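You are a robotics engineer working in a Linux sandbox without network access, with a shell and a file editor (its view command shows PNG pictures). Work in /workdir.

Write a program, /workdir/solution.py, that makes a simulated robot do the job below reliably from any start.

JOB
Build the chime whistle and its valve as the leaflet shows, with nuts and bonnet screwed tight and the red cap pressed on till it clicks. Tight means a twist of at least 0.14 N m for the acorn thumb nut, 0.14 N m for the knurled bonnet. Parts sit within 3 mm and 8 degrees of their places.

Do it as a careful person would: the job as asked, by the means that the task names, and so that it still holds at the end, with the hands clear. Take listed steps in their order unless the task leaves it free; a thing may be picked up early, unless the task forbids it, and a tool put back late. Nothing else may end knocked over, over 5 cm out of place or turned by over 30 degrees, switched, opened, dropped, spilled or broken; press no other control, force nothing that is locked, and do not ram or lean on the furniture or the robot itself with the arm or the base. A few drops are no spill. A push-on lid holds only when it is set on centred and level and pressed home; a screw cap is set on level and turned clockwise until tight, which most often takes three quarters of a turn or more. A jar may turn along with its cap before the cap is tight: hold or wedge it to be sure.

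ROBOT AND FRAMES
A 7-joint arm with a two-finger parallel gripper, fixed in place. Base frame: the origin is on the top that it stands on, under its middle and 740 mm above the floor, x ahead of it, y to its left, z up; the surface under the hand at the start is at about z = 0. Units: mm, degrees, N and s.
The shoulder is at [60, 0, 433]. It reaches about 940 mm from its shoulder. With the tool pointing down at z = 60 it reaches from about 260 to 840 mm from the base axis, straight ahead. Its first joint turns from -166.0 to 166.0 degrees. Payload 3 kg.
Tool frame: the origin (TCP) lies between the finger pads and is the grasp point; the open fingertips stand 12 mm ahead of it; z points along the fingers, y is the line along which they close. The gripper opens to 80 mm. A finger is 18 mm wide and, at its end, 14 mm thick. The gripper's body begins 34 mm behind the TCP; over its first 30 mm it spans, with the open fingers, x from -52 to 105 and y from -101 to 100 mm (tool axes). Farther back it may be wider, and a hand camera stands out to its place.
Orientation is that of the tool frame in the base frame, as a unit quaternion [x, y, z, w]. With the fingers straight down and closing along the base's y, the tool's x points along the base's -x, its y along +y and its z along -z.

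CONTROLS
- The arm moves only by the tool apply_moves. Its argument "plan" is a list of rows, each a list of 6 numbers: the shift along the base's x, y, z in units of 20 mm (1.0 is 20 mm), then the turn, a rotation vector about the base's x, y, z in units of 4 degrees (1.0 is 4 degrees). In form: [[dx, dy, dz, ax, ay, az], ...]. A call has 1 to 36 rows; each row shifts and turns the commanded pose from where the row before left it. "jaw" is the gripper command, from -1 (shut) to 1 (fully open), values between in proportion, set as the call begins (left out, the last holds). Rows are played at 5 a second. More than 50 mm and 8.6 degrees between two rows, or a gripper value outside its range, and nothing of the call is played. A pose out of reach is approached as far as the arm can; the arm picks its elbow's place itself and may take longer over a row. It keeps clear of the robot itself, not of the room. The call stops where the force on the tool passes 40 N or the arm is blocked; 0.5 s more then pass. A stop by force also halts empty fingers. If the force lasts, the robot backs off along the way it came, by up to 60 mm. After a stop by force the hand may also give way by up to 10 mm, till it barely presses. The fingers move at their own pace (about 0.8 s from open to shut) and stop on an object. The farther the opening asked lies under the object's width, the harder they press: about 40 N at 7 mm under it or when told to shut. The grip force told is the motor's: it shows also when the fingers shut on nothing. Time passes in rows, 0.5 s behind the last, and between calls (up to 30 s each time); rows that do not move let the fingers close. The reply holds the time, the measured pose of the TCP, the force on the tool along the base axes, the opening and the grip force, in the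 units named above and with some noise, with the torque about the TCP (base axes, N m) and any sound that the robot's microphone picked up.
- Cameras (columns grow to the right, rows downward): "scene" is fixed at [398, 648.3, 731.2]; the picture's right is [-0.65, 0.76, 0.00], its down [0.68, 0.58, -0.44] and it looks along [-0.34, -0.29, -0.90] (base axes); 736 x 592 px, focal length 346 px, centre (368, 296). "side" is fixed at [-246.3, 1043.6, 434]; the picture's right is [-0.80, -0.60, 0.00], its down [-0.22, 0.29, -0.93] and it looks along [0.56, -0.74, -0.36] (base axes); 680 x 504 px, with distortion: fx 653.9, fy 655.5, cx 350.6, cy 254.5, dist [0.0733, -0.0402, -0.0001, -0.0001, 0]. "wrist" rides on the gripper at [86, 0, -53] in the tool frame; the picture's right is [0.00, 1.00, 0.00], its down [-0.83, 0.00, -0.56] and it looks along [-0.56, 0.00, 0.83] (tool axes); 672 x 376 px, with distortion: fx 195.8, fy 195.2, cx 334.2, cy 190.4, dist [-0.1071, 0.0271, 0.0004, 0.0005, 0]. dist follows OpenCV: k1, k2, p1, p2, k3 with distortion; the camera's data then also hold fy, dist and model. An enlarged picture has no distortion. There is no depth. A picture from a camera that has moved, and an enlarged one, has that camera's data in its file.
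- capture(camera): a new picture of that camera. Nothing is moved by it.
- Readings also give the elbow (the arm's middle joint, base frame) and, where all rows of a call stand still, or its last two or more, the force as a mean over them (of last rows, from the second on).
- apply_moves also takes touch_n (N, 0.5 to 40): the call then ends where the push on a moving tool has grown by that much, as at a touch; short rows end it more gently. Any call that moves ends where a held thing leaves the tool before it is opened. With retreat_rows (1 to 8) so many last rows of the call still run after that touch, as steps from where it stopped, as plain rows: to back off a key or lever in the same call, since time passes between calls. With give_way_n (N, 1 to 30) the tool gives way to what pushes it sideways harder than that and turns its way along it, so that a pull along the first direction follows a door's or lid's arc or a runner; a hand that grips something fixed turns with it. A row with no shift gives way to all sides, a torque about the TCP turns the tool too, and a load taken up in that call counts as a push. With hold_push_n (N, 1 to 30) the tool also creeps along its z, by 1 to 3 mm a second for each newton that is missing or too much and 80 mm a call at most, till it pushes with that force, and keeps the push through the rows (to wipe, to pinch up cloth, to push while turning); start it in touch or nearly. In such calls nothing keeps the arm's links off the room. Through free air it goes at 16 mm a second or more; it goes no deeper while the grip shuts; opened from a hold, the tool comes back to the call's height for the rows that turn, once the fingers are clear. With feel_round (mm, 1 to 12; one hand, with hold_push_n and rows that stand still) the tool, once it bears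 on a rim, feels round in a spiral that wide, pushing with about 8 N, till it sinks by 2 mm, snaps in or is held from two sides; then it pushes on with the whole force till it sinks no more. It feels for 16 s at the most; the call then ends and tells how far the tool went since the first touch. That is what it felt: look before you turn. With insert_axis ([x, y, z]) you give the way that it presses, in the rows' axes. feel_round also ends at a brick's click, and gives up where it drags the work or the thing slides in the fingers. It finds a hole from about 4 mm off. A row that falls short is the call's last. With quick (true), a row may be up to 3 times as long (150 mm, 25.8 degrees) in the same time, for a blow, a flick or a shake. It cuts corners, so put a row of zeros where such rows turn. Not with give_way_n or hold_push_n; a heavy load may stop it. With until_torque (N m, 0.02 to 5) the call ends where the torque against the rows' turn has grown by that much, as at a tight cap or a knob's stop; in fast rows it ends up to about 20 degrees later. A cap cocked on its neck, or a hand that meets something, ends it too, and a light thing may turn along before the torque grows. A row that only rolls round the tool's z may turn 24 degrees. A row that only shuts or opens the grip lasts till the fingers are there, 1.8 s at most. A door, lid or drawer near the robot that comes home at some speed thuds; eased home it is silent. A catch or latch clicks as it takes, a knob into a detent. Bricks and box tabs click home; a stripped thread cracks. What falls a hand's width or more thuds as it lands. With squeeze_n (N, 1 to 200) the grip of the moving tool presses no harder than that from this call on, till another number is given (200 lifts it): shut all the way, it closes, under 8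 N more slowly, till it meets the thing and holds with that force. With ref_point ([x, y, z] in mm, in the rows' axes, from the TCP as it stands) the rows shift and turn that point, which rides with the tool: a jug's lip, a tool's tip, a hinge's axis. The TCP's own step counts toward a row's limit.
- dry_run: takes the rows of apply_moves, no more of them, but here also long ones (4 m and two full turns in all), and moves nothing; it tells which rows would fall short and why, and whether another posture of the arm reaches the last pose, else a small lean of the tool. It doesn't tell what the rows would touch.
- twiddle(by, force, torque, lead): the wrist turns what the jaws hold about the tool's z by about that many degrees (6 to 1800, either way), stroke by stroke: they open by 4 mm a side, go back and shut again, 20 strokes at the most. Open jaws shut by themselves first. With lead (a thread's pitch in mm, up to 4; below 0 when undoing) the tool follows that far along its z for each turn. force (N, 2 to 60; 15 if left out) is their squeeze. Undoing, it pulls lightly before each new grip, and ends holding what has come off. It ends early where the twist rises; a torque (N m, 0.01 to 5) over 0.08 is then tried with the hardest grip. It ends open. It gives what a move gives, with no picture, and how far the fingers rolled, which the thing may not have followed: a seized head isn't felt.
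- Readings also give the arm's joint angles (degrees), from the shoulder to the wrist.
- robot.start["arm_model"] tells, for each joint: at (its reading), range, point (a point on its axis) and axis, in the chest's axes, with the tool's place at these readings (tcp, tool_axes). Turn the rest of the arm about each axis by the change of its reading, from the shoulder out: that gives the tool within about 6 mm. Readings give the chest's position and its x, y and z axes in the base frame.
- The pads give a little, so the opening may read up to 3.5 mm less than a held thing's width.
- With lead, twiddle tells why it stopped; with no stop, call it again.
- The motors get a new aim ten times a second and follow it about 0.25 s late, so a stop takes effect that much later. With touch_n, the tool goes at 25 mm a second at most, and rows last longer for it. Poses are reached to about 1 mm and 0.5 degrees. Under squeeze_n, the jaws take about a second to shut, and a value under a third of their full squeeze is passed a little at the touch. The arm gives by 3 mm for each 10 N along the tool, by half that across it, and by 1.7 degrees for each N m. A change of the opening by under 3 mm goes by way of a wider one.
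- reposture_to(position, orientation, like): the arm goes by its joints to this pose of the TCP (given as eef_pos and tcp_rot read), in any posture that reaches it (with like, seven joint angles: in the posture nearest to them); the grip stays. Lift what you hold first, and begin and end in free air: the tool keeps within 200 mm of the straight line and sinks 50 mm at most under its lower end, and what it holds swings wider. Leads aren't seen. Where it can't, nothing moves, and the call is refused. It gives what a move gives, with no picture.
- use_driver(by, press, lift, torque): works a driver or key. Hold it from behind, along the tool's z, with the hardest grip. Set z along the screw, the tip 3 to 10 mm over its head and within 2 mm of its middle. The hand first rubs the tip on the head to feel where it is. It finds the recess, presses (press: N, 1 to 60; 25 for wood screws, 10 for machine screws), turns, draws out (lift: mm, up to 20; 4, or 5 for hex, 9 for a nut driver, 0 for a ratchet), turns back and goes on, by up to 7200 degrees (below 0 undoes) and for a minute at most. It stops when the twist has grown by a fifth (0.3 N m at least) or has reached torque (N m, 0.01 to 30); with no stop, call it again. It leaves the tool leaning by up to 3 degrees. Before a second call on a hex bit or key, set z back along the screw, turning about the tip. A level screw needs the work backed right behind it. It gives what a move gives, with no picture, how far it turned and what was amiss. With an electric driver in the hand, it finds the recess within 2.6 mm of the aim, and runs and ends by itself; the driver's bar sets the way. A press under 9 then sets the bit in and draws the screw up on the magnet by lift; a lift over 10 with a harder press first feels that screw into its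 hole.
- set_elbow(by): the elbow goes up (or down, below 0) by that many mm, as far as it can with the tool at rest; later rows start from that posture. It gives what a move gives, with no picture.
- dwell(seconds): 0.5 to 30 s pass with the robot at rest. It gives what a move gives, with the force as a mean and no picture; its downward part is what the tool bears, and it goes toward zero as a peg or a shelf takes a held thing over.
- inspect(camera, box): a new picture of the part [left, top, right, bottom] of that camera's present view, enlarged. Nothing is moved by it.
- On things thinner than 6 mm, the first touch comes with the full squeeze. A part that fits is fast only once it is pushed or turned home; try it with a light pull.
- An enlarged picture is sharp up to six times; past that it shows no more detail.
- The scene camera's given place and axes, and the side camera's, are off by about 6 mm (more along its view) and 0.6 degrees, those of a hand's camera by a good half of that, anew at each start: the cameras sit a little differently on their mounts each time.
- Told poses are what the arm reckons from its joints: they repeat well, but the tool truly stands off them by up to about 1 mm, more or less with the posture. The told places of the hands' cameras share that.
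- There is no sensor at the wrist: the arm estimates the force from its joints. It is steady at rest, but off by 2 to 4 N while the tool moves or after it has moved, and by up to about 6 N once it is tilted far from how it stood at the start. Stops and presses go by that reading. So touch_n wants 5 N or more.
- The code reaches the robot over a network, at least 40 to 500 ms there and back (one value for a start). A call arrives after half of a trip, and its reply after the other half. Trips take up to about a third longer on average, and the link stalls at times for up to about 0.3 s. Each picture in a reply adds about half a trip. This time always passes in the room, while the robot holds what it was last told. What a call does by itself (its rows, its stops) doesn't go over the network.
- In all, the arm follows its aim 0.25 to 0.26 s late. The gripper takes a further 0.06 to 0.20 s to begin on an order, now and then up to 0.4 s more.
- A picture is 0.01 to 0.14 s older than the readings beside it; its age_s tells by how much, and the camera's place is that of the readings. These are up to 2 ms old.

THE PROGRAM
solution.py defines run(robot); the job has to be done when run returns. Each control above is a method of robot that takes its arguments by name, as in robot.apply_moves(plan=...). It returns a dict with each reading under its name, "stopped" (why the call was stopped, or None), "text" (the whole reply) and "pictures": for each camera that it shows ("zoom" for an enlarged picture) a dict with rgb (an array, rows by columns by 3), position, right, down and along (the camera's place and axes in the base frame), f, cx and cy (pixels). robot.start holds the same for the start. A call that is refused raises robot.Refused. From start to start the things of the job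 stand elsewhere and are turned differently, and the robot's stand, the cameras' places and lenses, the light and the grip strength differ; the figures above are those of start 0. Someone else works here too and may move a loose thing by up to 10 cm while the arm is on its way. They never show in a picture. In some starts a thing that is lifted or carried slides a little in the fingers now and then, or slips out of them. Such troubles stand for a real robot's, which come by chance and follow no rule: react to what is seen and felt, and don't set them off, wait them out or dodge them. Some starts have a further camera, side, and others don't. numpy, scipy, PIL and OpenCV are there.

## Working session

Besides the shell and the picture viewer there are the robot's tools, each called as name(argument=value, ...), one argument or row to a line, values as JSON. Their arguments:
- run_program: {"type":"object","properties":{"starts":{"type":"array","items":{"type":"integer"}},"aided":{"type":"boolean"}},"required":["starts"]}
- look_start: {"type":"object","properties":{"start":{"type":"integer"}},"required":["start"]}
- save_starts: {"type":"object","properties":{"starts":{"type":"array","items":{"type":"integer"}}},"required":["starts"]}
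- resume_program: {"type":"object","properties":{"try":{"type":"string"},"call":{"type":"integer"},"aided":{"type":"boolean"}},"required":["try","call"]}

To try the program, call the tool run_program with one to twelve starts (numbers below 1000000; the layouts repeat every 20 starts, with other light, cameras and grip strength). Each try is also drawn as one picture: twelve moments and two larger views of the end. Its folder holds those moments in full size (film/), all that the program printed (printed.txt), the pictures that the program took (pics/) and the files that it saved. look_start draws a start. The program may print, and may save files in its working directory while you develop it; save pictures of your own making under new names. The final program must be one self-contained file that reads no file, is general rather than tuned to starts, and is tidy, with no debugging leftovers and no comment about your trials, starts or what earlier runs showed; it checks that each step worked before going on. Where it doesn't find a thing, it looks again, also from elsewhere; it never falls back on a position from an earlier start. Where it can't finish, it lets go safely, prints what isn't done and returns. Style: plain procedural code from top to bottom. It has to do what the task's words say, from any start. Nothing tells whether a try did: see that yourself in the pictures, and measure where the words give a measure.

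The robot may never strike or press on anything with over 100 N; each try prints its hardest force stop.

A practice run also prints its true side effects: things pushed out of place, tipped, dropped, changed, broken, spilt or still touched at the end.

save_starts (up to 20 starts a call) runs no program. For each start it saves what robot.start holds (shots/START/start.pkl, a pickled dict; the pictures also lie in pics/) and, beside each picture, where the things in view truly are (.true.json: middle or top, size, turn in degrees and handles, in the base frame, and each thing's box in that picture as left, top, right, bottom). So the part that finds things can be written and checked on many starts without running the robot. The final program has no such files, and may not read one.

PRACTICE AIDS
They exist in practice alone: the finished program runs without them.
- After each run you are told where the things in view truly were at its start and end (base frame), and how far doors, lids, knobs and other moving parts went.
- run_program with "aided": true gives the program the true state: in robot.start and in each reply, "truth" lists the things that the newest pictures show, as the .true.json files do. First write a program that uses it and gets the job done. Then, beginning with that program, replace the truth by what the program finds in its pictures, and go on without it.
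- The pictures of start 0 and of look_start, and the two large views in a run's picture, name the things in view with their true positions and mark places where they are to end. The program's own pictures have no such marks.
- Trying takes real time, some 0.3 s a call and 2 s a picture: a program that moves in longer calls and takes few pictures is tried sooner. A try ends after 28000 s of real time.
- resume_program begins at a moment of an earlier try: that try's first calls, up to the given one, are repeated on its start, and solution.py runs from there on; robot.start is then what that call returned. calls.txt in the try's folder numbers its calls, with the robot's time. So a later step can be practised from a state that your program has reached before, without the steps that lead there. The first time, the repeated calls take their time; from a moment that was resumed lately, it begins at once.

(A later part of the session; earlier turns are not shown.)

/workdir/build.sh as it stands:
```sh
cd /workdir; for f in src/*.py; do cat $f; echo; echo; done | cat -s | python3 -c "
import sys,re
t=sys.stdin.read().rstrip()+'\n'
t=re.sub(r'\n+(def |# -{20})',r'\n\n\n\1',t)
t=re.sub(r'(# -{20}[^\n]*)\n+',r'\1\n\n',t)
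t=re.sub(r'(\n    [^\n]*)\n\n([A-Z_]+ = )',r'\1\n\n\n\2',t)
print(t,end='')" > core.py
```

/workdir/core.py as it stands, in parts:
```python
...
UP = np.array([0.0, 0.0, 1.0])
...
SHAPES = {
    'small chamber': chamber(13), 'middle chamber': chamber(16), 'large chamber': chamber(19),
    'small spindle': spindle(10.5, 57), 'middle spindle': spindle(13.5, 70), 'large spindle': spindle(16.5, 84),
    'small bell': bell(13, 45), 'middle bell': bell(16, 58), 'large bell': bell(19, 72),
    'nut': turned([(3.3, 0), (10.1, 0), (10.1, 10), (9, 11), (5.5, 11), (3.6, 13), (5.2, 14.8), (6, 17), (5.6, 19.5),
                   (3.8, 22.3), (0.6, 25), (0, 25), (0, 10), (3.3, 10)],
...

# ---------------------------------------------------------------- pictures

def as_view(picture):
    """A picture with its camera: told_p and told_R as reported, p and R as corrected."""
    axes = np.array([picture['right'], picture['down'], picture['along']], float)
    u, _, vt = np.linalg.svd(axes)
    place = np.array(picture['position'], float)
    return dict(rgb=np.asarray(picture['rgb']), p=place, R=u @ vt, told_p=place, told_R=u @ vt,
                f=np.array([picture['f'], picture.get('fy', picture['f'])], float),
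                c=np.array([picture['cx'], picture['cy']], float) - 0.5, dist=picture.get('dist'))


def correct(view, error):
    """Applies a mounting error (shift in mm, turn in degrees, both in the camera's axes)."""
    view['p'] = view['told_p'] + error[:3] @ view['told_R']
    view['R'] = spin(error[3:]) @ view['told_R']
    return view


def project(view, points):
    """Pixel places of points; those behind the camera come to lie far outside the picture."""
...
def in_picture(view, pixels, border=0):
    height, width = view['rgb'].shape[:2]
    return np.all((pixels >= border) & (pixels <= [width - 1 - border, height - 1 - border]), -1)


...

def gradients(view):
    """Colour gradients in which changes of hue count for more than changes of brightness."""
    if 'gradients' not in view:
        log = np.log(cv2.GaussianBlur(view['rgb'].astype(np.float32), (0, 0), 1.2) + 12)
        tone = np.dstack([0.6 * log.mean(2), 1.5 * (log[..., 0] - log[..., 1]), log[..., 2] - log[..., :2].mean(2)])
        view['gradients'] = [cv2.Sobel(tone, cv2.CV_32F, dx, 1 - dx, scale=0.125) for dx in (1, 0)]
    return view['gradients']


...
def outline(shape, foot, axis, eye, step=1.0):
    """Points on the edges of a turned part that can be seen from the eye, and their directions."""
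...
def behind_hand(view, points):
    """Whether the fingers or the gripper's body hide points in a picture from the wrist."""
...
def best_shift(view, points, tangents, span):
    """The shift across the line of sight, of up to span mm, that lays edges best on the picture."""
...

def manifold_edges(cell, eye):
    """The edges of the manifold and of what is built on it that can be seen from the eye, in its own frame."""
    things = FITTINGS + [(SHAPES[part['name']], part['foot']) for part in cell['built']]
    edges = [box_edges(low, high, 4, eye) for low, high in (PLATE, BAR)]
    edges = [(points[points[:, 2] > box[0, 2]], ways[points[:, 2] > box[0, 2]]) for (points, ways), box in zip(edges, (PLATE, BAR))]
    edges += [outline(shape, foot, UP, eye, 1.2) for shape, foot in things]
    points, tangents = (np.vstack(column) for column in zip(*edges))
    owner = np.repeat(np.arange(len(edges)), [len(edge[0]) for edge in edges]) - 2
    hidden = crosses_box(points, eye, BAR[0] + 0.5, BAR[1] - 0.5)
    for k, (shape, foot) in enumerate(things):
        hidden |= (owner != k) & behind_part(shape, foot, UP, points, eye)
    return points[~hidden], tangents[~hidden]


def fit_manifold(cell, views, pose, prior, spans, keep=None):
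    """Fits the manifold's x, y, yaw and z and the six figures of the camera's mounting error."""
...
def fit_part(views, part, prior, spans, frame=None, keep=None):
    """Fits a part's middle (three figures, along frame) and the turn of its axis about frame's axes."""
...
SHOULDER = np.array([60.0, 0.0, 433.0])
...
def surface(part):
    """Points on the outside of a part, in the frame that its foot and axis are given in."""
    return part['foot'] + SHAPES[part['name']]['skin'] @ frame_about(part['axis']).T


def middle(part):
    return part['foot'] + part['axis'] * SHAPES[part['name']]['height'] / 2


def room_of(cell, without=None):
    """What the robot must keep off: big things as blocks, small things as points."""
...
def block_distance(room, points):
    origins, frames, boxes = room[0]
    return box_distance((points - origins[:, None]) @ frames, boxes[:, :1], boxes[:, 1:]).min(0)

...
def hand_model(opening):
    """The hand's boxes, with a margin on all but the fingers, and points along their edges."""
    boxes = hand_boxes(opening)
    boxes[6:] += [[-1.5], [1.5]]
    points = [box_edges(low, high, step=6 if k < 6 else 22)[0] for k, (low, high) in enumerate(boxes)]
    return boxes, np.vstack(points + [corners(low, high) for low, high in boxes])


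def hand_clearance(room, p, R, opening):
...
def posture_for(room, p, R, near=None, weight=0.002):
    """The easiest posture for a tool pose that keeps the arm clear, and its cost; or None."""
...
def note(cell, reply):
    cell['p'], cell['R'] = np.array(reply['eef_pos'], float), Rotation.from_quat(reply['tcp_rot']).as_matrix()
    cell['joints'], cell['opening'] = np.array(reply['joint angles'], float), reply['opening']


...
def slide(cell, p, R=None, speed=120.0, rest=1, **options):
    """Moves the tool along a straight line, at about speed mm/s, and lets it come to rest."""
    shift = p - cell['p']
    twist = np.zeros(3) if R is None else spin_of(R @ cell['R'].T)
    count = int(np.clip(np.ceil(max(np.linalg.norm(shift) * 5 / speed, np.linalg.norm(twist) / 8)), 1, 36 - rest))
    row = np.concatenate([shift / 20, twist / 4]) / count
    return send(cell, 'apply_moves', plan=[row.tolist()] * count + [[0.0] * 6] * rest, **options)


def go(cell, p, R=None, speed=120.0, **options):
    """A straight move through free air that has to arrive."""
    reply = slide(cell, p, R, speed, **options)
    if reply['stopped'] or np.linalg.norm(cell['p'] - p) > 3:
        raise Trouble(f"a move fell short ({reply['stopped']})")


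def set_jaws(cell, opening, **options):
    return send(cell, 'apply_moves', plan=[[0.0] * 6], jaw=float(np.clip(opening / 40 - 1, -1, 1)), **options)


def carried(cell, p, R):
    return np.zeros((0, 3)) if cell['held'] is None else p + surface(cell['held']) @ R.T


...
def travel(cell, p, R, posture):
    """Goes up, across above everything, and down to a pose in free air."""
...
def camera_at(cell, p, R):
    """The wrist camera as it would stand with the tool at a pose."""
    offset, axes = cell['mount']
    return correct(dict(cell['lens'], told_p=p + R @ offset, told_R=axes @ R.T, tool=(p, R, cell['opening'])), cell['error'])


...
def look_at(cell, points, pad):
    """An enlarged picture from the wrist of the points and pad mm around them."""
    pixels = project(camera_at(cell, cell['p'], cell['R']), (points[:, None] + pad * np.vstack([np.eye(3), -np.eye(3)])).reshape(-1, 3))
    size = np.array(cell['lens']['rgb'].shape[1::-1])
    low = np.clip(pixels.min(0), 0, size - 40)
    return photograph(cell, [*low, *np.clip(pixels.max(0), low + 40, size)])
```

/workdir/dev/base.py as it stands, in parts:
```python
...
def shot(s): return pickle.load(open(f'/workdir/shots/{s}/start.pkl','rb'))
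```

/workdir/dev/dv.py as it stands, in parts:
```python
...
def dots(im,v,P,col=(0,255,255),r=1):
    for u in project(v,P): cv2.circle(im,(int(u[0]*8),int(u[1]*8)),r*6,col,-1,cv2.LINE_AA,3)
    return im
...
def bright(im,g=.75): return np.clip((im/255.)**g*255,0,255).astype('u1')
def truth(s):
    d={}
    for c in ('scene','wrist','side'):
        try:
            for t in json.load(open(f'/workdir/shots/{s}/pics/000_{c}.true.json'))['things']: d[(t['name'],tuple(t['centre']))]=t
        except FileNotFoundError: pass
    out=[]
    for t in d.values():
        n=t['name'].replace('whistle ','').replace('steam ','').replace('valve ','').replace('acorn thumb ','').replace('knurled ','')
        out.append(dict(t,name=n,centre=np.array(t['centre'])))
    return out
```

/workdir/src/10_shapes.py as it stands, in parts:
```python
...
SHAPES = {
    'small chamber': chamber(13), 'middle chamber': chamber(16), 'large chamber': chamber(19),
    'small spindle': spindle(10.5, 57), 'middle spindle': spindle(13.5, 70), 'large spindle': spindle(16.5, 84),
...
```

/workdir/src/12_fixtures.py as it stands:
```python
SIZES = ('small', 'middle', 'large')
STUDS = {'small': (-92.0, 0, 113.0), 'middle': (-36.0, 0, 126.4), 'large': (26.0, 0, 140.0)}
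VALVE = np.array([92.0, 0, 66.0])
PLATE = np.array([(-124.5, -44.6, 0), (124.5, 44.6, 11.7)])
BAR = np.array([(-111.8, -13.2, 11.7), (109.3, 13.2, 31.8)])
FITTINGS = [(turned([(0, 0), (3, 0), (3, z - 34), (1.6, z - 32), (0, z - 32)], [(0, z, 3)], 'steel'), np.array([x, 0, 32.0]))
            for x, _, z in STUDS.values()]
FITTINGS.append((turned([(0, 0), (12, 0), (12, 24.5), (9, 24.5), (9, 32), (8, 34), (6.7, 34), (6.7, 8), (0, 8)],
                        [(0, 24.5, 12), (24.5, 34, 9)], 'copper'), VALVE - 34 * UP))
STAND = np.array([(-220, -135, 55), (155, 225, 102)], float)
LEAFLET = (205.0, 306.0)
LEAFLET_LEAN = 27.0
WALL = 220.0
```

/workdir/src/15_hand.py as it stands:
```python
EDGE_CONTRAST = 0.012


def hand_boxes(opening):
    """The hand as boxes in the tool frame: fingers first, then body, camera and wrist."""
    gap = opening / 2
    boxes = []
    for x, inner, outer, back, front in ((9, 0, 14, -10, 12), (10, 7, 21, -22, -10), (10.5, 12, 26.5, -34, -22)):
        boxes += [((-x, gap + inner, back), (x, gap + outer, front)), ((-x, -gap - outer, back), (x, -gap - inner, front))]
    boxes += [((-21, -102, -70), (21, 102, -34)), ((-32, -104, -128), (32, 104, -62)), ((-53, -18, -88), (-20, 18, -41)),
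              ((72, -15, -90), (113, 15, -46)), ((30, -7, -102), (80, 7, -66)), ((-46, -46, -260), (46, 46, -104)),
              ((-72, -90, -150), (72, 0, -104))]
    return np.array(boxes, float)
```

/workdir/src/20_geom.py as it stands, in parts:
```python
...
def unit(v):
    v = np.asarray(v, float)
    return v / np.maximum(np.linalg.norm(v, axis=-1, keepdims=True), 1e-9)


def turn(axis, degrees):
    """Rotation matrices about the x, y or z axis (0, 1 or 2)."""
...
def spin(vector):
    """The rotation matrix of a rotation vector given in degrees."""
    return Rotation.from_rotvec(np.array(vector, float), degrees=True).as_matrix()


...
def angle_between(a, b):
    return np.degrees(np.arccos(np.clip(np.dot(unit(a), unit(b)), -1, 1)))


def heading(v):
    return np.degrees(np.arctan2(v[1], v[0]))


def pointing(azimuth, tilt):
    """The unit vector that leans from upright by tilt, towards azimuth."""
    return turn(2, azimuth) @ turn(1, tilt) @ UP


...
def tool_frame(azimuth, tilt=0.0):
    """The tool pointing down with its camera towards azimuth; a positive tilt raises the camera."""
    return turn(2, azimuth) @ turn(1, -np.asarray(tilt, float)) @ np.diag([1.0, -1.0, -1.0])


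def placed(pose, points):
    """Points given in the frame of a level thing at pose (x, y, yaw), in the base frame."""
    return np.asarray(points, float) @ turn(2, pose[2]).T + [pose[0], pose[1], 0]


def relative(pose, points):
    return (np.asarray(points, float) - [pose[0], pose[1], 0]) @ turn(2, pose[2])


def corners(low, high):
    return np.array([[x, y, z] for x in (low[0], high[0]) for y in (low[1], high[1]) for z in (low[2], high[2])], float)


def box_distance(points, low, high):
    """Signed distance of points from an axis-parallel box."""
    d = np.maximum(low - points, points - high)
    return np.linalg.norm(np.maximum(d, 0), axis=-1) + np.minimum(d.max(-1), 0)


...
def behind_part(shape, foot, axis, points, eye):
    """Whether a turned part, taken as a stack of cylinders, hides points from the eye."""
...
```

```bash
cd /workdir; cat >> src/12_fixtures.py <<'E'


def seat(over, entry, home, drop=0.0):
    """Where a part belongs on the manifold: the tip or mouth that it goes over, the height of its
    foot as it meets that and as it sits home, and how far short of home it may be let go."""
    return dict(over=np.array(over, float), entry=entry, home=home, drop=drop)


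SEATS = {}
for size, tip in STUDS.items():
    SEATS[f'{size} chamber'] = seat(tip, tip[2], 31.8, 60)
    SEATS[f'{size} spindle'] = seat(tip, tip[2], 43.8, 20)
    SEATS[f'{size} bell'] = seat(tip, tip[2] + 3 - SHAPES[f'{size} bell']['height'], 59.0, 2)
    SEATS[f'{size} nut'] = seat(tip, tip[2], tip[2] - 4)
SEATS.update(spring=seat(VALVE, 66, 46, 6), plunger=seat(VALVE, 72, 62, 3), bonnet=seat(VALVE, 72, 64), cap=seat(VALVE + 36 * UP, 102, 98))
E
cat > src/60_plan.py <<'E'
# ---------------------------------------------------------------- planning a grasp

def crowding(clearance):
    return 3 * np.exp(-clearance / 2.5)


def hold_of(name, lean, height, ahead):
    """A part in the tool frame, gripped at height up its axis and ahead mm in front of the TCP."""
    axis = tool_frame(0, lean)[2]
    return dict(name=name, axis=axis, foot=ahead * UP - height * axis)


def fits_hand(hold):
    boxes = hand_model(int(np.ceil(SHAPES[hold['name']]['width'])))[0]
    gaps = box_distance(surface(hold)[:, None], boxes[:, 0], boxes[:, 1]).min(0)
    return gaps[:2].min() > -0.4 and gaps[2:].min() > 1.5


def upright_frame(hold, azimuth):
    """The tool's orientation that makes a held part stand upright, the camera towards azimuth."""
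    R = tool_frame(azimuth, np.degrees(np.arctan2(hold['axis'][0], -hold['axis'][2])))
    return spin(np.degrees(np.cross(R @ hold['axis'], UP))) @ R


def viewpoint(cell, room, hold, R, tip, posture):
    """A place near a tip from which the wrist camera sees it past the fingers and the held part."""
    around = tip + corners((-7, -7, -10), (7, 7, 0))
    forwards = unit(np.cross(UP, R[:, 1]))
    for up, back in ((22, 0), (22, 18), (38, 0), (25, 40), (50, 20), (30, 65), (60, 45), (25, -30), (50, -40), (80, 0)):
        p = tip + up * UP - back * forwards - R @ hold['foot']
        view = dict(camera_at(cell, p, R), tool=(p, R, SHAPES[hold['name']]['width']))
        hidden = behind_hand(view, around) | behind_part(SHAPES[hold['name']], p + R @ hold['foot'], UP, around, view['p'])
        if in_picture(view, project(view, around), 25).all() and not hidden.any():
            load = p + surface(hold) @ R.T
            if hand_clearance(room, p, R, 40) > 8 and cdist(load[::3], room[1]).min() > 8 and block_distance(room, load).min() > 10:
                found = posture_for(room, p, R, posture, 0.03)
                if found and found[1] < 8:
                    return p, found[0]
    return None


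def plan_placing(cell, room, hold, place):
    """The best way to bring a held part down on its place, or None."""
    opening = SHAPES[hold['name']]['width'] + 8
    tip = placed(cell['manifold'], place['over'])
    ways = []
    for azimuth in cell['manifold'][2] + np.arange(0, 360, 15):
        R = upright_frame(hold, azimuth)
        home = tip * [1, 1, 0] + place['home'] * UP - R @ hold['foot']
        for drop in np.arange(0, place['drop'] + 1, 2):
            clearance = hand_clearance(room, home + drop * UP, R, opening)
            if clearance > (0.5 if drop + 2 > place['drop'] else 2.5):
                clearance = min(hand_clearance(room, home + (drop + up) * UP, R, opening) for up in (0, 15, 35, 60))
                found = posture_for(room, home + drop * UP, R, cell['joints']) if clearance > 0.5 else None
                if found:
                    ways.append((found[1] + crowding(clearance) + drop / 40, azimuth, drop, found[0], R))
                break
    for cost, azimuth, drop, posture, R in sorted(ways, key=lambda way: way[0]):
        found = viewpoint(cell, room, hold, R, tip, posture)
        if found:
            return dict(cost=cost, azimuth=azimuth, drop=drop, R=R, view=found[0], posture=found[1])
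    return None


def grasps(part):
    """The ways to take hold of a part, the handiest first: cost, hold and the tool's orientation."""
    shape, tilt = SHAPES[part['name']], angle_between(part['axis'], UP)
    lying = turn(2, heading(part['axis'])) @ turn(1, tilt)
    leans = np.array([0, 10, -10, 20, -20, 32, -32, 45, 60]) if tilt < 8 else np.arange(-70, 126, 8)
    found = []
    for lean in leans:
        frames = lying @ tool_frame(np.arange(0, 360, 15), lean)
        slant, roll = np.degrees(np.arccos(-frames[:, 2, 2].clip(-1, 1))), np.degrees(np.arcsin(np.abs(frames[:, 2, 1]).clip(0, 1)))
        usable = (slant < 66) & (roll < 35)
        for rank, height in enumerate(shape['grips']):
            for ahead in (0, 3, 6, 8):
                hold = hold_of(part['name'], lean, height, ahead)
                if usable.any() and fits_hand(hold):
                    cost = abs(lean) / (25 if lean > 0 else 15) + (slant / 35) ** 2 + (roll / 18) ** 2 + 0.4 * rank + (ahead / 7) ** 2
                    found += [(c, (lean, height, ahead), hold, R) for c, R in zip(cost[usable], frames[usable])]
    return sorted(found, key=lambda grasp: grasp[0])


def plan_pick(cell, part, place):
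    """The best grasp of a loose part that also lets it be put on its place, or None."""
    room, width = room_of(cell, part), SHAPES[part['name']]['width']
    best, placings = None, {}
    for cost, key, hold, R in grasps(part):
        if best and cost + 1 > best['cost']:
            break
        if key in placings and placings[key] is None:
            continue
        p = part['foot'] - R @ hold['foot']
        way = unit(UP - R[:, 2]) if R[2, 2] > -0.9 else UP
        for spare in (16, 8):
            clearance = hand_clearance(room, p, R, width + spare)
            if clearance > 3:
                break
        cost += crowding(clearance) + (16 - spare) / 16
        if clearance < 0.6 or (best and cost > best['cost']):
            continue
        low = posture_for(room, p, R, cell['joints'])
        high = low and posture_for(room, p + HOVER * way, R, low[0], 0.03)
        if not high or high[1] > low[1] + 5 or min(hand_clearance(room, p + d * way, R, width + spare) for d in (12, 30, HOVER)) < 0.6:
            continue
        if key not in placings:
            placings[key] = plan_placing(cell, room, hold, place) if place else dict(cost=0)
        if placings[key] and (best is None or cost + low[1] + placings[key]['cost'] < best['cost']):
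            best = dict(cost=cost + low[1] + placings[key]['cost'], hold=hold, key=key, p=p, R=R, way=way,
                        opening=width + spare, posture=high[0], placing=placings[key])
    return best
E
sed -i 's/^EDGE_CONTRAST = 0.012/EDGE_CONTRAST = 0.012\nHOVER = 65.0/' src/15_hand.py
cat > dev/aid.py <<'E'
from dv import *
NAMES={'small steam chamber':'small chamber'}
def short(n): return n.replace('whistle ','').replace('steam ','').replace('valve ','').replace('acorn thumb ','').replace('knurled ','')
def new_cell(robot,start):
    cell=dict(robot=robot,error=np.zeros(6),manifold=None,leaflet=None,boards=[],loose=[],built=[],held=None)
    note(cell,start); v=as_view(start['pictures']['wrist'])
    cell['lens']=v; cell['mount']=((v['told_p']-cell['p'])@cell['R'],v['told_R']@cell['R'])
    return cell
def from_truth(cell,T):
    cell['loose']=[]
    for t in T:
        n=short(t['name'])
        if n=='manifold': cell['manifold']=np.array([t['centre'][0],t['centre'][1],t['yaw']],float)
        elif n in SHAPES:
            z=10 if t['foot_top_z'][0]>5 else 0
            if t['tilt']<5: cell['loose'].append(dict(name=n,foot=np.array([t['centre'][0],t['centre'][1],z],float),axis=UP))
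            else:
                a=pointing(t['yaw'],t['tilt']); cell['loose'].append(dict(name=n,foot=np.array(t['centre'],float)-a*SHAPES[n]['height']/2,axis=a))
E
sh build.sh; cat > dev/t3.py <<'E'
from aid import *
s=int(sys.argv[1]);st=shot(s);cell=new_cell(None,st);from_truth(cell,truth(s))
if s==12: cell['leaflet']=np.array([520,-160,-45.])
nuts=list(SIZES)
for n in [f'{z} {k}' for k in('chamber','spindle','bell','nut') for z in SIZES]+['spring','plunger','bonnet']:
    nm='nut' if 'nut' in n else n
    part=[p for p in cell['loose'] if p['name']==nm][0];t=time.time()
    pl=plan_pick(cell,part,SEATS[n])
    if pl: print(n,part['foot'],round(pl['cost'],1),pl['key'],round(heading(pl['R'][:,0])),pl['opening'],pl['posture'].round(),'|',round(pl['placing']['azimuth']-cell['manifold'][2]),pl['placing']['drop'],round(pl['placing']['cost'],1),pl['placing']['posture'].round(),round(time.time()-t,1))
    else: print(n,part['foot'],'NONE',round(time.time()-t,1))
    cell['loose']=[p for p in cell['loose'] if p is not part];cell['built'].append(dict(name=nm,axis=UP,foot=SEATS[n]['over']*[1,1,0]+UP*SEATS[n]['home']))
E
cd dev; python3 t3.py 12
```

```text
small chamber [779. 256.   0.] 2.9 (np.int64(0), 16.5, 3) -105 42 [ 20.  69.  -1.  60.   1.  51. -56.] | 165 40 1.9 [  -2.   15.   -0.  151.    0.   14. -124.] 10.5
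middle chamber [617. 309.  10.] 2.5 (np.int64(0), 16.5, 0) -135 48 [ 29.  47.  -0. 104.   0.  30. -16.] | 60 50 2.0 [  4.  12.  -2. 154.   1.  14. -16.] 15.7
large chamber [846. 147.   0.] 5.0 (np.int64(10), 16.5, 3) 15 54 [  11.   72.   -1.   57.    3.   41. -186.] | 60 60 2.4 [ 14.   6.  -4. 155.  -2.  28.  -6.] 28.8
small spindle [615. 187.  10.] 1.0 (np.int64(0), 45, 0) 150 29 [ 19.  37.  -1. 117.   1.  26.  48.] | 45 0 0.4 [ -3.  12.  -0. 150.   0.  18.  -6.] 0.3
middle spindle [653. 128.  10.] 1.0 (np.int64(0), 58, 0) 135 29 [ 11.  37.   1. 113.  -1.  30.  58.] | 45 0 0.4 [ -3.   4.   4. 155.  -1.  21.   0.] 0.3
large spindle [769.  20.   0.] 0.9 (np.int64(0), 72, 0) -75 29 [   2.   51.   -1.   86.    1.   43. -104.] | 90 0 0.4 [ 13.  -7.  -3. 163.  -1.  24. -36.] 0.2
small bell [740. 341.   0.] 1.0 (np.int64(0), 30, 0) -120 42 [ 27.  67.  -1.  62.   1.  51. -34.] | 45 0 0.4 [ -3.  16.  -1. 146.   1.  18.  -6.] 0.3
middle bell [732. 217.  10.] 1.0 (np.int64(0), 43, 0) 180 48 [18. 53.  0. 86. -0. 42. 18.] | 45 0 0.4 [ -1.   7.   2. 155.  -1.  18.   0.] 0.3
large bell [431. 167.   0.] 0.9 (np.int64(0), 57, 0) 15 54 [  24.   21.    0.  152.   -1.    7. -170.] | 90 0 0.3 [ 15.  -4.  -5. 163.  -1.  21. -36.] 0.2
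small nut [ 143. -285.   10.] 1.5 (np.int64(0), 6, 3) 150 36.2 [-74.  25.   0. 167.   0. -12. -44.] | 75 0.0 0.8 [ -4.  18.  -0. 149.   0.  13. -36.] 0.7
middle nut [ 331. -392.    0.] 3.9 (np.int64(0), 6, 8) 165 28.2 [-56.  34.   0. 137.  -0.  10. -40.] | 90 0.0 0.3 [  2.  11.  -1. 157.   1.  12. -46.] 1.1
large nut [ 195. -376.    0.] 4.0 (np.int64(0), 6, 8) 150 28.2 [-70.  29.   0. 150.  -0.   1. -40.] | 90 0.0 0.4 [  6.   4.   2. 165.  -1.  12. -38.] 1.0
spring [523. -93.   0.] 2.5 (np.int64(0), 24, 3) 150 27.5 [-11.  31.  -0. 139.   1.  10.  18.] | 135 6 1.7 [ 18.  17.   0. 167.   0.  -4. -74.] 3.1
plunger [ 322. -313.   10.] 1.0 (np.int64(0), 33, 0) 180 22 [-50.  24.   0. 151.  -0.   5. -50.] | 150 0 0.8 [ 18.  15.  -0. 168.  -1.  -3. -88.] 0.2
bonnet [ 374. -184.   10.] 1.1 (np.int64(0), 25, 0) 180 42 [-30.  23.  -0. 158.  -0.  -1. -30.] | 150 0.0 0.8 [ 25.  17.   0. 167.   0.  -4. -82.] 0.2
```

```bash
cd /workdir; cat > dev/exp.py <<'E'
from aid import *
import os
CALLS=[0];LOG=[]
_send=core.send
def send(cell,control,**a):
    r=_send(cell,control,**a);CALLS[0]+=1
    with open('trace.txt','a') as f:
        b={k:(v if k!='plan' else f'{len(v)}x{(np.sum(v,0)*[20,20,20,4,4,4]).round(1)}') for k,v in a.items() if k not in('orientation',)}
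        if 'like' in b: b['like']=np.round(b['like']);b['position']=np.round(b['position'],1)
        print(CALLS[0],control,b,'->',{k:r.get(k) for k in('time','stopped','eef_pos','force','wrist_torque','opening','grasp_force','joint angles') if k in r},file=f)
        if r.get('stopped') or 'ound' in r.get('text','') or control=='twiddle': print('    TEXT',r['text'].replace('\n',' | '),file=f)
    return r
core.send=send
def say(*a):
    print(*a)
    with open('trace.txt','a') as f: print('##',*a,file=f)
def snap(cell,tag):
    c={k:v for k,v in cell.items() if k!='robot'}
    pickle.dump(c,open(f'state_{tag}.pkl','wb'));say('SNAP',tag,'call',CALLS[0])
def restore(robot,run,tag):
    c=pickle.load(open(f'/workdir/runs/{run}/state_{tag}.pkl','rb'));c['robot']=robot;note(c,robot.start);return c
N=[0]
def show(v,tag,*pts):
    im=bright(v['rgb']).copy()
    for P,c in zip(pts,((0,255,255),(255,0,255),(255,255,0))): dots(im,v,P,c)
    N[0]+=1;cv2.imwrite(f'v{N[0]:03d}_{tag.replace(" ","_")}.jpg',txt(im,tag)[...,::-1])
    pickle.dump({k:x for k,x in v.items() if k!='gradients'},open(f'v{N[0]:03d}.pkl','wb'))
def edges_of(part,v): return outline(SHAPES[part['name']],part['foot'],part['axis'],v['p'])[0]
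def man_edges(cell,v,pose,dz=0): return placed(pose,manifold_edges(cell,relative(pose,v['p'])-dz*UP)[0])+dz*UP
def calibrate(cell):
    pose=cell['manifold'];c=placed(pose,np.zeros(3));views=[];room=room_of(cell)
    for a in (180,100,260):
        R=tool_frame(heading(c-SHOULDER)+a);p=c+215*UP+R[:,0]*15
        f=posture_for(room,p,R,cell['joints'])
        if not f or hand_clearance(room,p,R,80)<15: continue
        travel(cell,p,R,f[0]);views.append(look_at(cell,placed(pose,np.vstack([corners(*PLATE),list(STUDS.values())])),8))
    x,s,e=fit_manifold(cell,views,pose,[3,3,1,.01,3,3,8,.4,.4,.4],[8,6,4,3,2,1.5,1,.7,.5,.4])
    say('calib',x,s,e);cell['manifold']=x[:3];cell['error']=x[4:]
    for v in views: show(correct(v,x[4:]),'calib',man_edges(cell,v,x))
def measure(cell,part):
    sh=SHAPES[part['name']];v=look_at(cell,surface(part),10)
    d=best_shift(v,*outline(sh,part['foot'],part['axis'],v['p']),5);ray=unit(middle(part)-v['p']);d=d-ray*d[2]/ray[2]
    st=part['axis'][2]>.99
    new,s=fit_part([v],dict(part,foot=part['foot']+d),[3,3,.3]+([.01]*3 if st else [1,1,8]),[1.5,1,.7,.5,.3,.25])
    say('measure',part['name'],new['foot']-part['foot'],round(s,2));show(v,'m '+part['name'],edges_of(new,v));part.update(new)
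def in_hand(cell):
    h=cell['held'];v=look_at(cell,carried(cell,cell['p'],cell['R']),6);p,R,_=v['tool']
    part=dict(h,foot=p+R@h['foot'],axis=R@h['axis'])
    new,s=fit_part([v],part,[1.5,.4,1,.5,2,.5],[1.5,1,.7,.5,.3,.25],R)
    n=dict(h,foot=(new['foot']-p)@R,axis=new['axis']@R)
    say('inhand',n['foot']-h['foot'],n['axis']-h['axis'],round(s,2));show(v,'h '+h['name'],edges_of(new,v));cell['held']=n
def pick(cell,part,place,meas=True):
    pl=plan_pick(cell,part,place);say('plan',part['name'],pl['key'],round(pl['cost'],1))
    travel(cell,pl['p']+HOVER*pl['way'],pl['R'],pl['posture'])
    if meas: measure(cell,part)
    R=pl['R'];p=part['foot']-R@pl['hold']['foot']
    set_jaws(cell,pl['opening'])
    go(cell,p+15*pl['way'],R,rest=0);r=slide(cell,p,R,speed=40,rest=2,touch_n=10);say('at',cell['p']-p,r['stopped'])
    r=set_jaws(cell,0);say('grip',r['opening'],r['grasp_force'],r['force'])
    cell['held']=dict(name=part['name'],foot=(part['foot']-cell['p'])@cell['R'],axis=part['axis']@cell['R'])
    cell['loose']=[q for q in cell['loose'] if q is not part]
    go(cell,p+HOVER*pl['way'],R,rest=2);in_hand(cell);return pl
def aim(cell,place):
    pl=plan_placing(cell,room_of(cell),cell['held'],place);say('placing',pl['azimuth']-cell['manifold'][2],pl['drop'])
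    travel(cell,pl['view'],pl['R'],pl['posture']);in_hand(cell)
    pose=cell['manifold'];tip=placed(pose,place['over']);h=cell['held']
    vs=[look_at(cell,placed(pose,np.vstack([corners(*PLATE),list(STUDS.values())])),5),look_at(cell,tip[None]-[0,0,6],18)]
    keep=lambda v,P:~behind_part(SHAPES[h['name']],v['tool'][0]+v['tool'][1]@h['foot'],v['tool'][1]@h['axis'],P,v['p'])
    x,s,e=fit_manifold(cell,vs,pose,[1.5,1.5,.3,1]+[.001]*6,[1.5,1,.7,.5,.3],keep)
    t2=placed(x,place['over'])+x[3]*UP;say('aim',t2-tip,round(s,2),e[:4])
    for v in vs: show(v,'aim',man_edges(cell,v,x,x[3]))
    R=upright_frame(h,pl['azimuth'])
    return pl,R,t2-place['over'][2]*UP-R@h['foot']
def insert(cell,key,off=(0,0,0),extra=2):
    place=SEATS[key];pl,R,base=aim(cell,place);base=base+off
    go(cell,base+(place['entry']+20)*UP,R,rest=0);go(cell,base+(place['entry']+4)*UP,R,rest=2);say('above',cell['p']-base)
    snap(cell,'above_'+key.replace(' ','_'))
    goal=place['home']+pl['drop']-(extra if pl['drop']==0 else 0)
    r=slide(cell,base+goal*UP,R,speed=25,touch_n=7);say('down',cell['p']-base,'goal',goal,r['stopped'],r['force'])
    if (cell['p']-base)[2]>place['entry']-5 and r['stopped']:
        r=send(cell,'apply_moves',plan=[[0.]*6]*5,hold_push_n=8,feel_round=4);say('feel',cell['p']-base,r['text'])
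        r=slide(cell,cell['p']*[1,1,0]+(base[2]+goal)*UP,R,speed=25,touch_n=7);say('down',cell['p']-base,'goal',goal,r['stopped'],r['force'])
    return base
def let_go(cell,key,z=None):
    h=cell['held'];place=SEATS[key]
    r=set_jaws(cell,SHAPES[h['name']]['width']+8);say('open',r['opening'],r['text'][-80:]);cell['held']=None
    go(cell,cell['p']*[1,1,0]+UP*max(cell['p'][2]+50,place['over'][2]+35),rest=2)
    part=dict(name=h['name'],axis=UP,foot=place['over']*[1,1,0]+UP*(z or place['home']))
    w=dict(part,foot=placed(cell['manifold'],part['foot']));v=look_at(cell,surface(w),15)
    new,s=fit_part([v],w,[.5,.5,5,.5,.5,.01],[3,2,1.5,1,.7,.5,.3]);say('seated',new['foot']-w['foot'],round(s,2));show(v,'s '+key,edges_of(new,v))
    cell['built'].append(part);snap(cell,key.replace(' ','_'))
def first(cell,n): return [p for p in cell['loose'] if p['name']==n][0]
E
cat > solution.py <<'E'
import sys; sys.path.insert(0,'/workdir/dev')
from exp import *
def run(robot):
    cell=new_cell(robot,robot.start);from_truth(cell,truth(12));cell['leaflet']=np.array([520,-160,-45.])
    calibrate(cell);snap(cell,'cal')
    for key in [f'{z} {k}' for k in('chamber','spindle','bell') for z in SIZES]:
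        pick(cell,first(cell,key),SEATS[key]);insert(cell,key);let_go(cell,key)
E
python3 - <<'E'
s=open('/workdir/src/60_plan.py').read()
s=s.replace('''    ways = []
    for azimuth in cell['manifold'][2] + np.arange(0, 360, 15):
        R = upright_frame(hold, azimuth)
        home = tip * [1, 1, 0] + place['home'] * UP - R @ hold['foot']
        for drop in np.arange(0, place['drop'] + 1, 2):
''','''    stud = np.array([0, 0, place['over'][2] - place['home']]) - np.outer(np.arange(0, 60, 2), UP)
    stud = hold['foot'] + (stud[:, 2:] - np.arange(0, place['drop'] + 1, 2)).T[..., None] * hold['axis']
    palm = hand_model(int(np.ceil(opening)))[0][6:]
    least = 2 * np.argmax(box_distance(stud[:, :, None], palm[:, 0], palm[:, 1]).min((1, 2)) > 3)
    ways = []
    for azimuth in cell['manifold'][2] + np.arange(0, 360, 15):
        R = upright_frame(hold, azimuth)
        home = tip * [1, 1, 0] + place['home'] * UP - R @ hold['foot']
        for drop in np.arange(least, min(least + 10, place['drop']) + 1, 2):
''')
open('/workdir/src/60_plan.py','w').write(s)
s=open('/workdir/src/12_fixtures.py').read()
s=s.replace("31.8, 60)","31.8, 66)")
open('/workdir/src/12_fixtures.py','w').write(s)
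E
sh build.sh; cd dev; python3 t3.py 12 | head -4
```

```text
small chamber [779. 256.   0.] 2.6 (np.int64(0), 16.5, 3) -105 42 [ 20.  69.  -1.  60.   1.  51. -56.] | 45 34 1.6 [ -4.  16.  -0. 149.   0.  14.  -6.] 2.0
middle chamber [617. 309.  10.] 2.5 (np.int64(0), 16.5, 0) -135 48 [ 29.  47.  -0. 104.   0.  30. -16.] | 60 50 2.0 [  4.  12.  -2. 154.   1.  14. -16.] 2.8
large chamber [846. 147.   0.] 5.0 (np.int64(10), 16.5, 3) 15 54 [  11.   72.   -1.   57.    3.   41. -186.] | 60 60 2.4 [ 14.   6.  -4. 155.  -2.  28.  -6.] 3.8
small spindle [615. 187.  10.] 1.0 (np.int64(0), 45, 0) 150 29 [ 19.  37.  -1. 117.   1.  26.  48.] | 45 0 0.4 [ -3.  12.  -0. 150.   0.  18.  -6.] 0.2
```

run_program(
  starts=[12],
)

```text
start 12: the program crashed; ended at 163 s after 89 calls; force stops 1, the hardest at 40 N; side effects: none; picture: runs/006_start12/film.png
truly, at the start (base frame, mm): whistle manifold middle [424.0, 34.0, 70.0], turned 137.0 degrees; small steam chamber middle [779.0, 256.0, 11.0], turned 126.0 degrees; small whistle spindle middle [615.0, 187.0, 39.0], turned -26.0 degrees; small whistle bell middle [740.0, 341.0, 23.0], turned -130.0 degrees; middle steam chamber middle [617.0, 309.0, 21.0], turned 55.0 degrees; middle whistle spindle middle [653.0, 128.0, 45.0], turned -43.0 degrees; middle whistle bell middle [732.0, 217.0, 39.0], turned 148.0 degrees; large steam chamber middle [846.0, 147.0, 11.0], turned 128.0 degrees; large whistle spindle middle [769.0, 20.0, 42.0], turned 59.0 degrees; large whistle bell middle [431.0, 167.0, 36.0], turned -99.0 degrees; valve spring middle [523.0, -93.0, 15.0], turned 117.0 degrees; valve plunger middle [322.0, -313.0, 32.0], turned -44.0 degrees; acorn thumb nut middle [143.0, -285.0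, 23.0], turned -137.0 degrees; acorn thumb nut middle [331.0, -392.0, 13.0], turned -30.0 degrees; acorn thumb nut middle [195.0, -376.0, 13.0], turned 1.0 degrees; knurled bonnet middle [374.0, -184.0, 27.0], turned 13.0 degrees
truly, at the end (base frame, mm): whistle manifold middle [424.0, 34.0, 70.0], turned 137.0 degrees; small steam chamber middle [491.0, -29.0, 43.0], turned 144.0 degrees; small whistle spindle middle [616.0, 189.0, 39.0], turned -22.0 degrees; small whistle bell middle [740.0, 341.0, 23.0], turned -130.0 degrees; middle steam chamber middle [450.0, 9.0, 43.0], turned 31.0 degrees; middle whistle spindle middle [653.0, 128.0, 45.0], turned -43.0 degrees; middle whistle bell middle [732.0, 217.0, 39.0], turned 148.0 degrees; large steam chamber middle [405.0, 52.0, 43.0], turned 115.0 degrees; large whistle spindle middle [769.0, 20.0, 42.0], turned 59.0 degrees; large whistle bell middle [431.0, 167.0, 36.0], turned -99.0 degrees; valve spring middle [523.0, -93.0, 15.0], turned 117.0 degrees; valve plunger middle [322.0, -313.0, 32.0], turned -44.0 degrees; acorn thumb nut middle [143.0, -285.0, 23.0], turned -137.0 degrees; acorn thumb nut middle [331.0, -392.0, 13.0], turned -30.0 degrees; acorn thumb nut middle [195.0, -376.0, 13.0], turned 1.0 degrees; knurled bonnet middle [374.0, -184.0, 27.0], turned 13.0 degrees
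so far: 1, the hardest at 40 N
stopped in row 5: the force on the tool passed its limit at 40 N (the readings are from after the stop); the commanded pose is now the measured one
down [-0.1   1.01 65.58] goal 65.8 None [0.9, 1.1, -1.3]
open 34.0 .0, 0.0], [0.0, 1.0, 0.0], [0.0, 0.0, 1.0]]
stops so far: 1, the hardest at 40 N
seated [ 0.34  0.15 -0.33] 0.77
SNAP small_chamber call 34
plan middle chamber (np.int64(0), 16.5, 0) 2.2
measure middle chamber [-0.7  -0.08 -0.09] 0.77
at [ 0.1   0.98 -0.21] None
grip 30.9 26.5 [0.0, 0.4, 0.8]
inhand [-1.38 -0.67  0.14] [ 0.01  0.   -0.  ] 0.69
placing 150.0 50
inhand [-0.05 -0.16 -0.06] [0. 0. 0.] 0.73
aim [ 0.27 -0.31  0.1 ] 0.68 [0.06 0.09 0.06 0.22]
above [ -0.01   0.24 131.11]
SNAP above_middle_chamber call 52
down [-0.21  0.94 82.61] goal 81.8 None [-2.0, 3.9, 1.2]
open 39.4 .0, 0.0], [0.0, 1.0, 0.0], [0.0, 0.0, 1.0]]
stops so far: 1, the hardest at 40 N
seated [-0.13 -0.06 -0.12] 0.77
SNAP middle_chamber call 56
plan large chamber (np.int64(10), 16.5, 3) 4.8
measure large chamber [-0.2  -0.15  0.23] 0.8
at [-0.29  0.38 -0.09] None
grip 37.4 26.8 [0.0, 0.5, -0.3]
inhand [-0.8  -0.55 -0.27] [0.01 0.   0.  ] 0.79
placing 225.0 60
inhand [-0.64 -0.09  0.26] [0.01 0.   0.  ] 0.75
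aim [ 0.62  0.07 -0.07] 0.67 [0.06 0.05 0.04 0.16]
above [ -0.17  -0.76 144.16]
SNAP above_large_chamber call 76
down [-1.07  0.84 91.16] goal 91.8 None [-3.7, -1.6, 0.7]
open 46.2 .0, 0.0], [0.0, 1.0, 0.0], [0.0, 0.0, 1.0]]
stops so far: 1, the hardest at 40 N
seated [ 0.43  0.01 -0.13] 0.77
SNAP large_chamber call 80
plan small spindle (np.int64(0), 45, 0) 0.7
measure small spindle [-0.1  -0.72 -0.12] 0.83
at [-0.6   0.22  0.42] None
grip 11.9 26.9 [1.0, 0.9, 0.9]
Traceback (most recent call last):
  File "solution.py", line 7, in run
    pick(cell,first(cell,key),SEATS[key]);insert(cell,key);let_go(cell,key)
    ~~~~^^^^^^^^^^^^^^^^^^^^^^^^^^^^^^^^^
  File "/workdir/dev/exp.py", line 62, in pick
    go(cell,p+HOVER*pl['way'],R,rest=2);in_hand(cell);return pl
    ~~^^^^^^^^^^^^^^^^^^^^^^^^^^^^^^^^^
  File "/workdir/core.py", line 636, in go
    raise Trouble(f"a move fell short ({reply['stopped']})")
core.Trouble: a move fell short (stopped in row 5: the held thing left the tool; the commanded pose is now the measured one)
```

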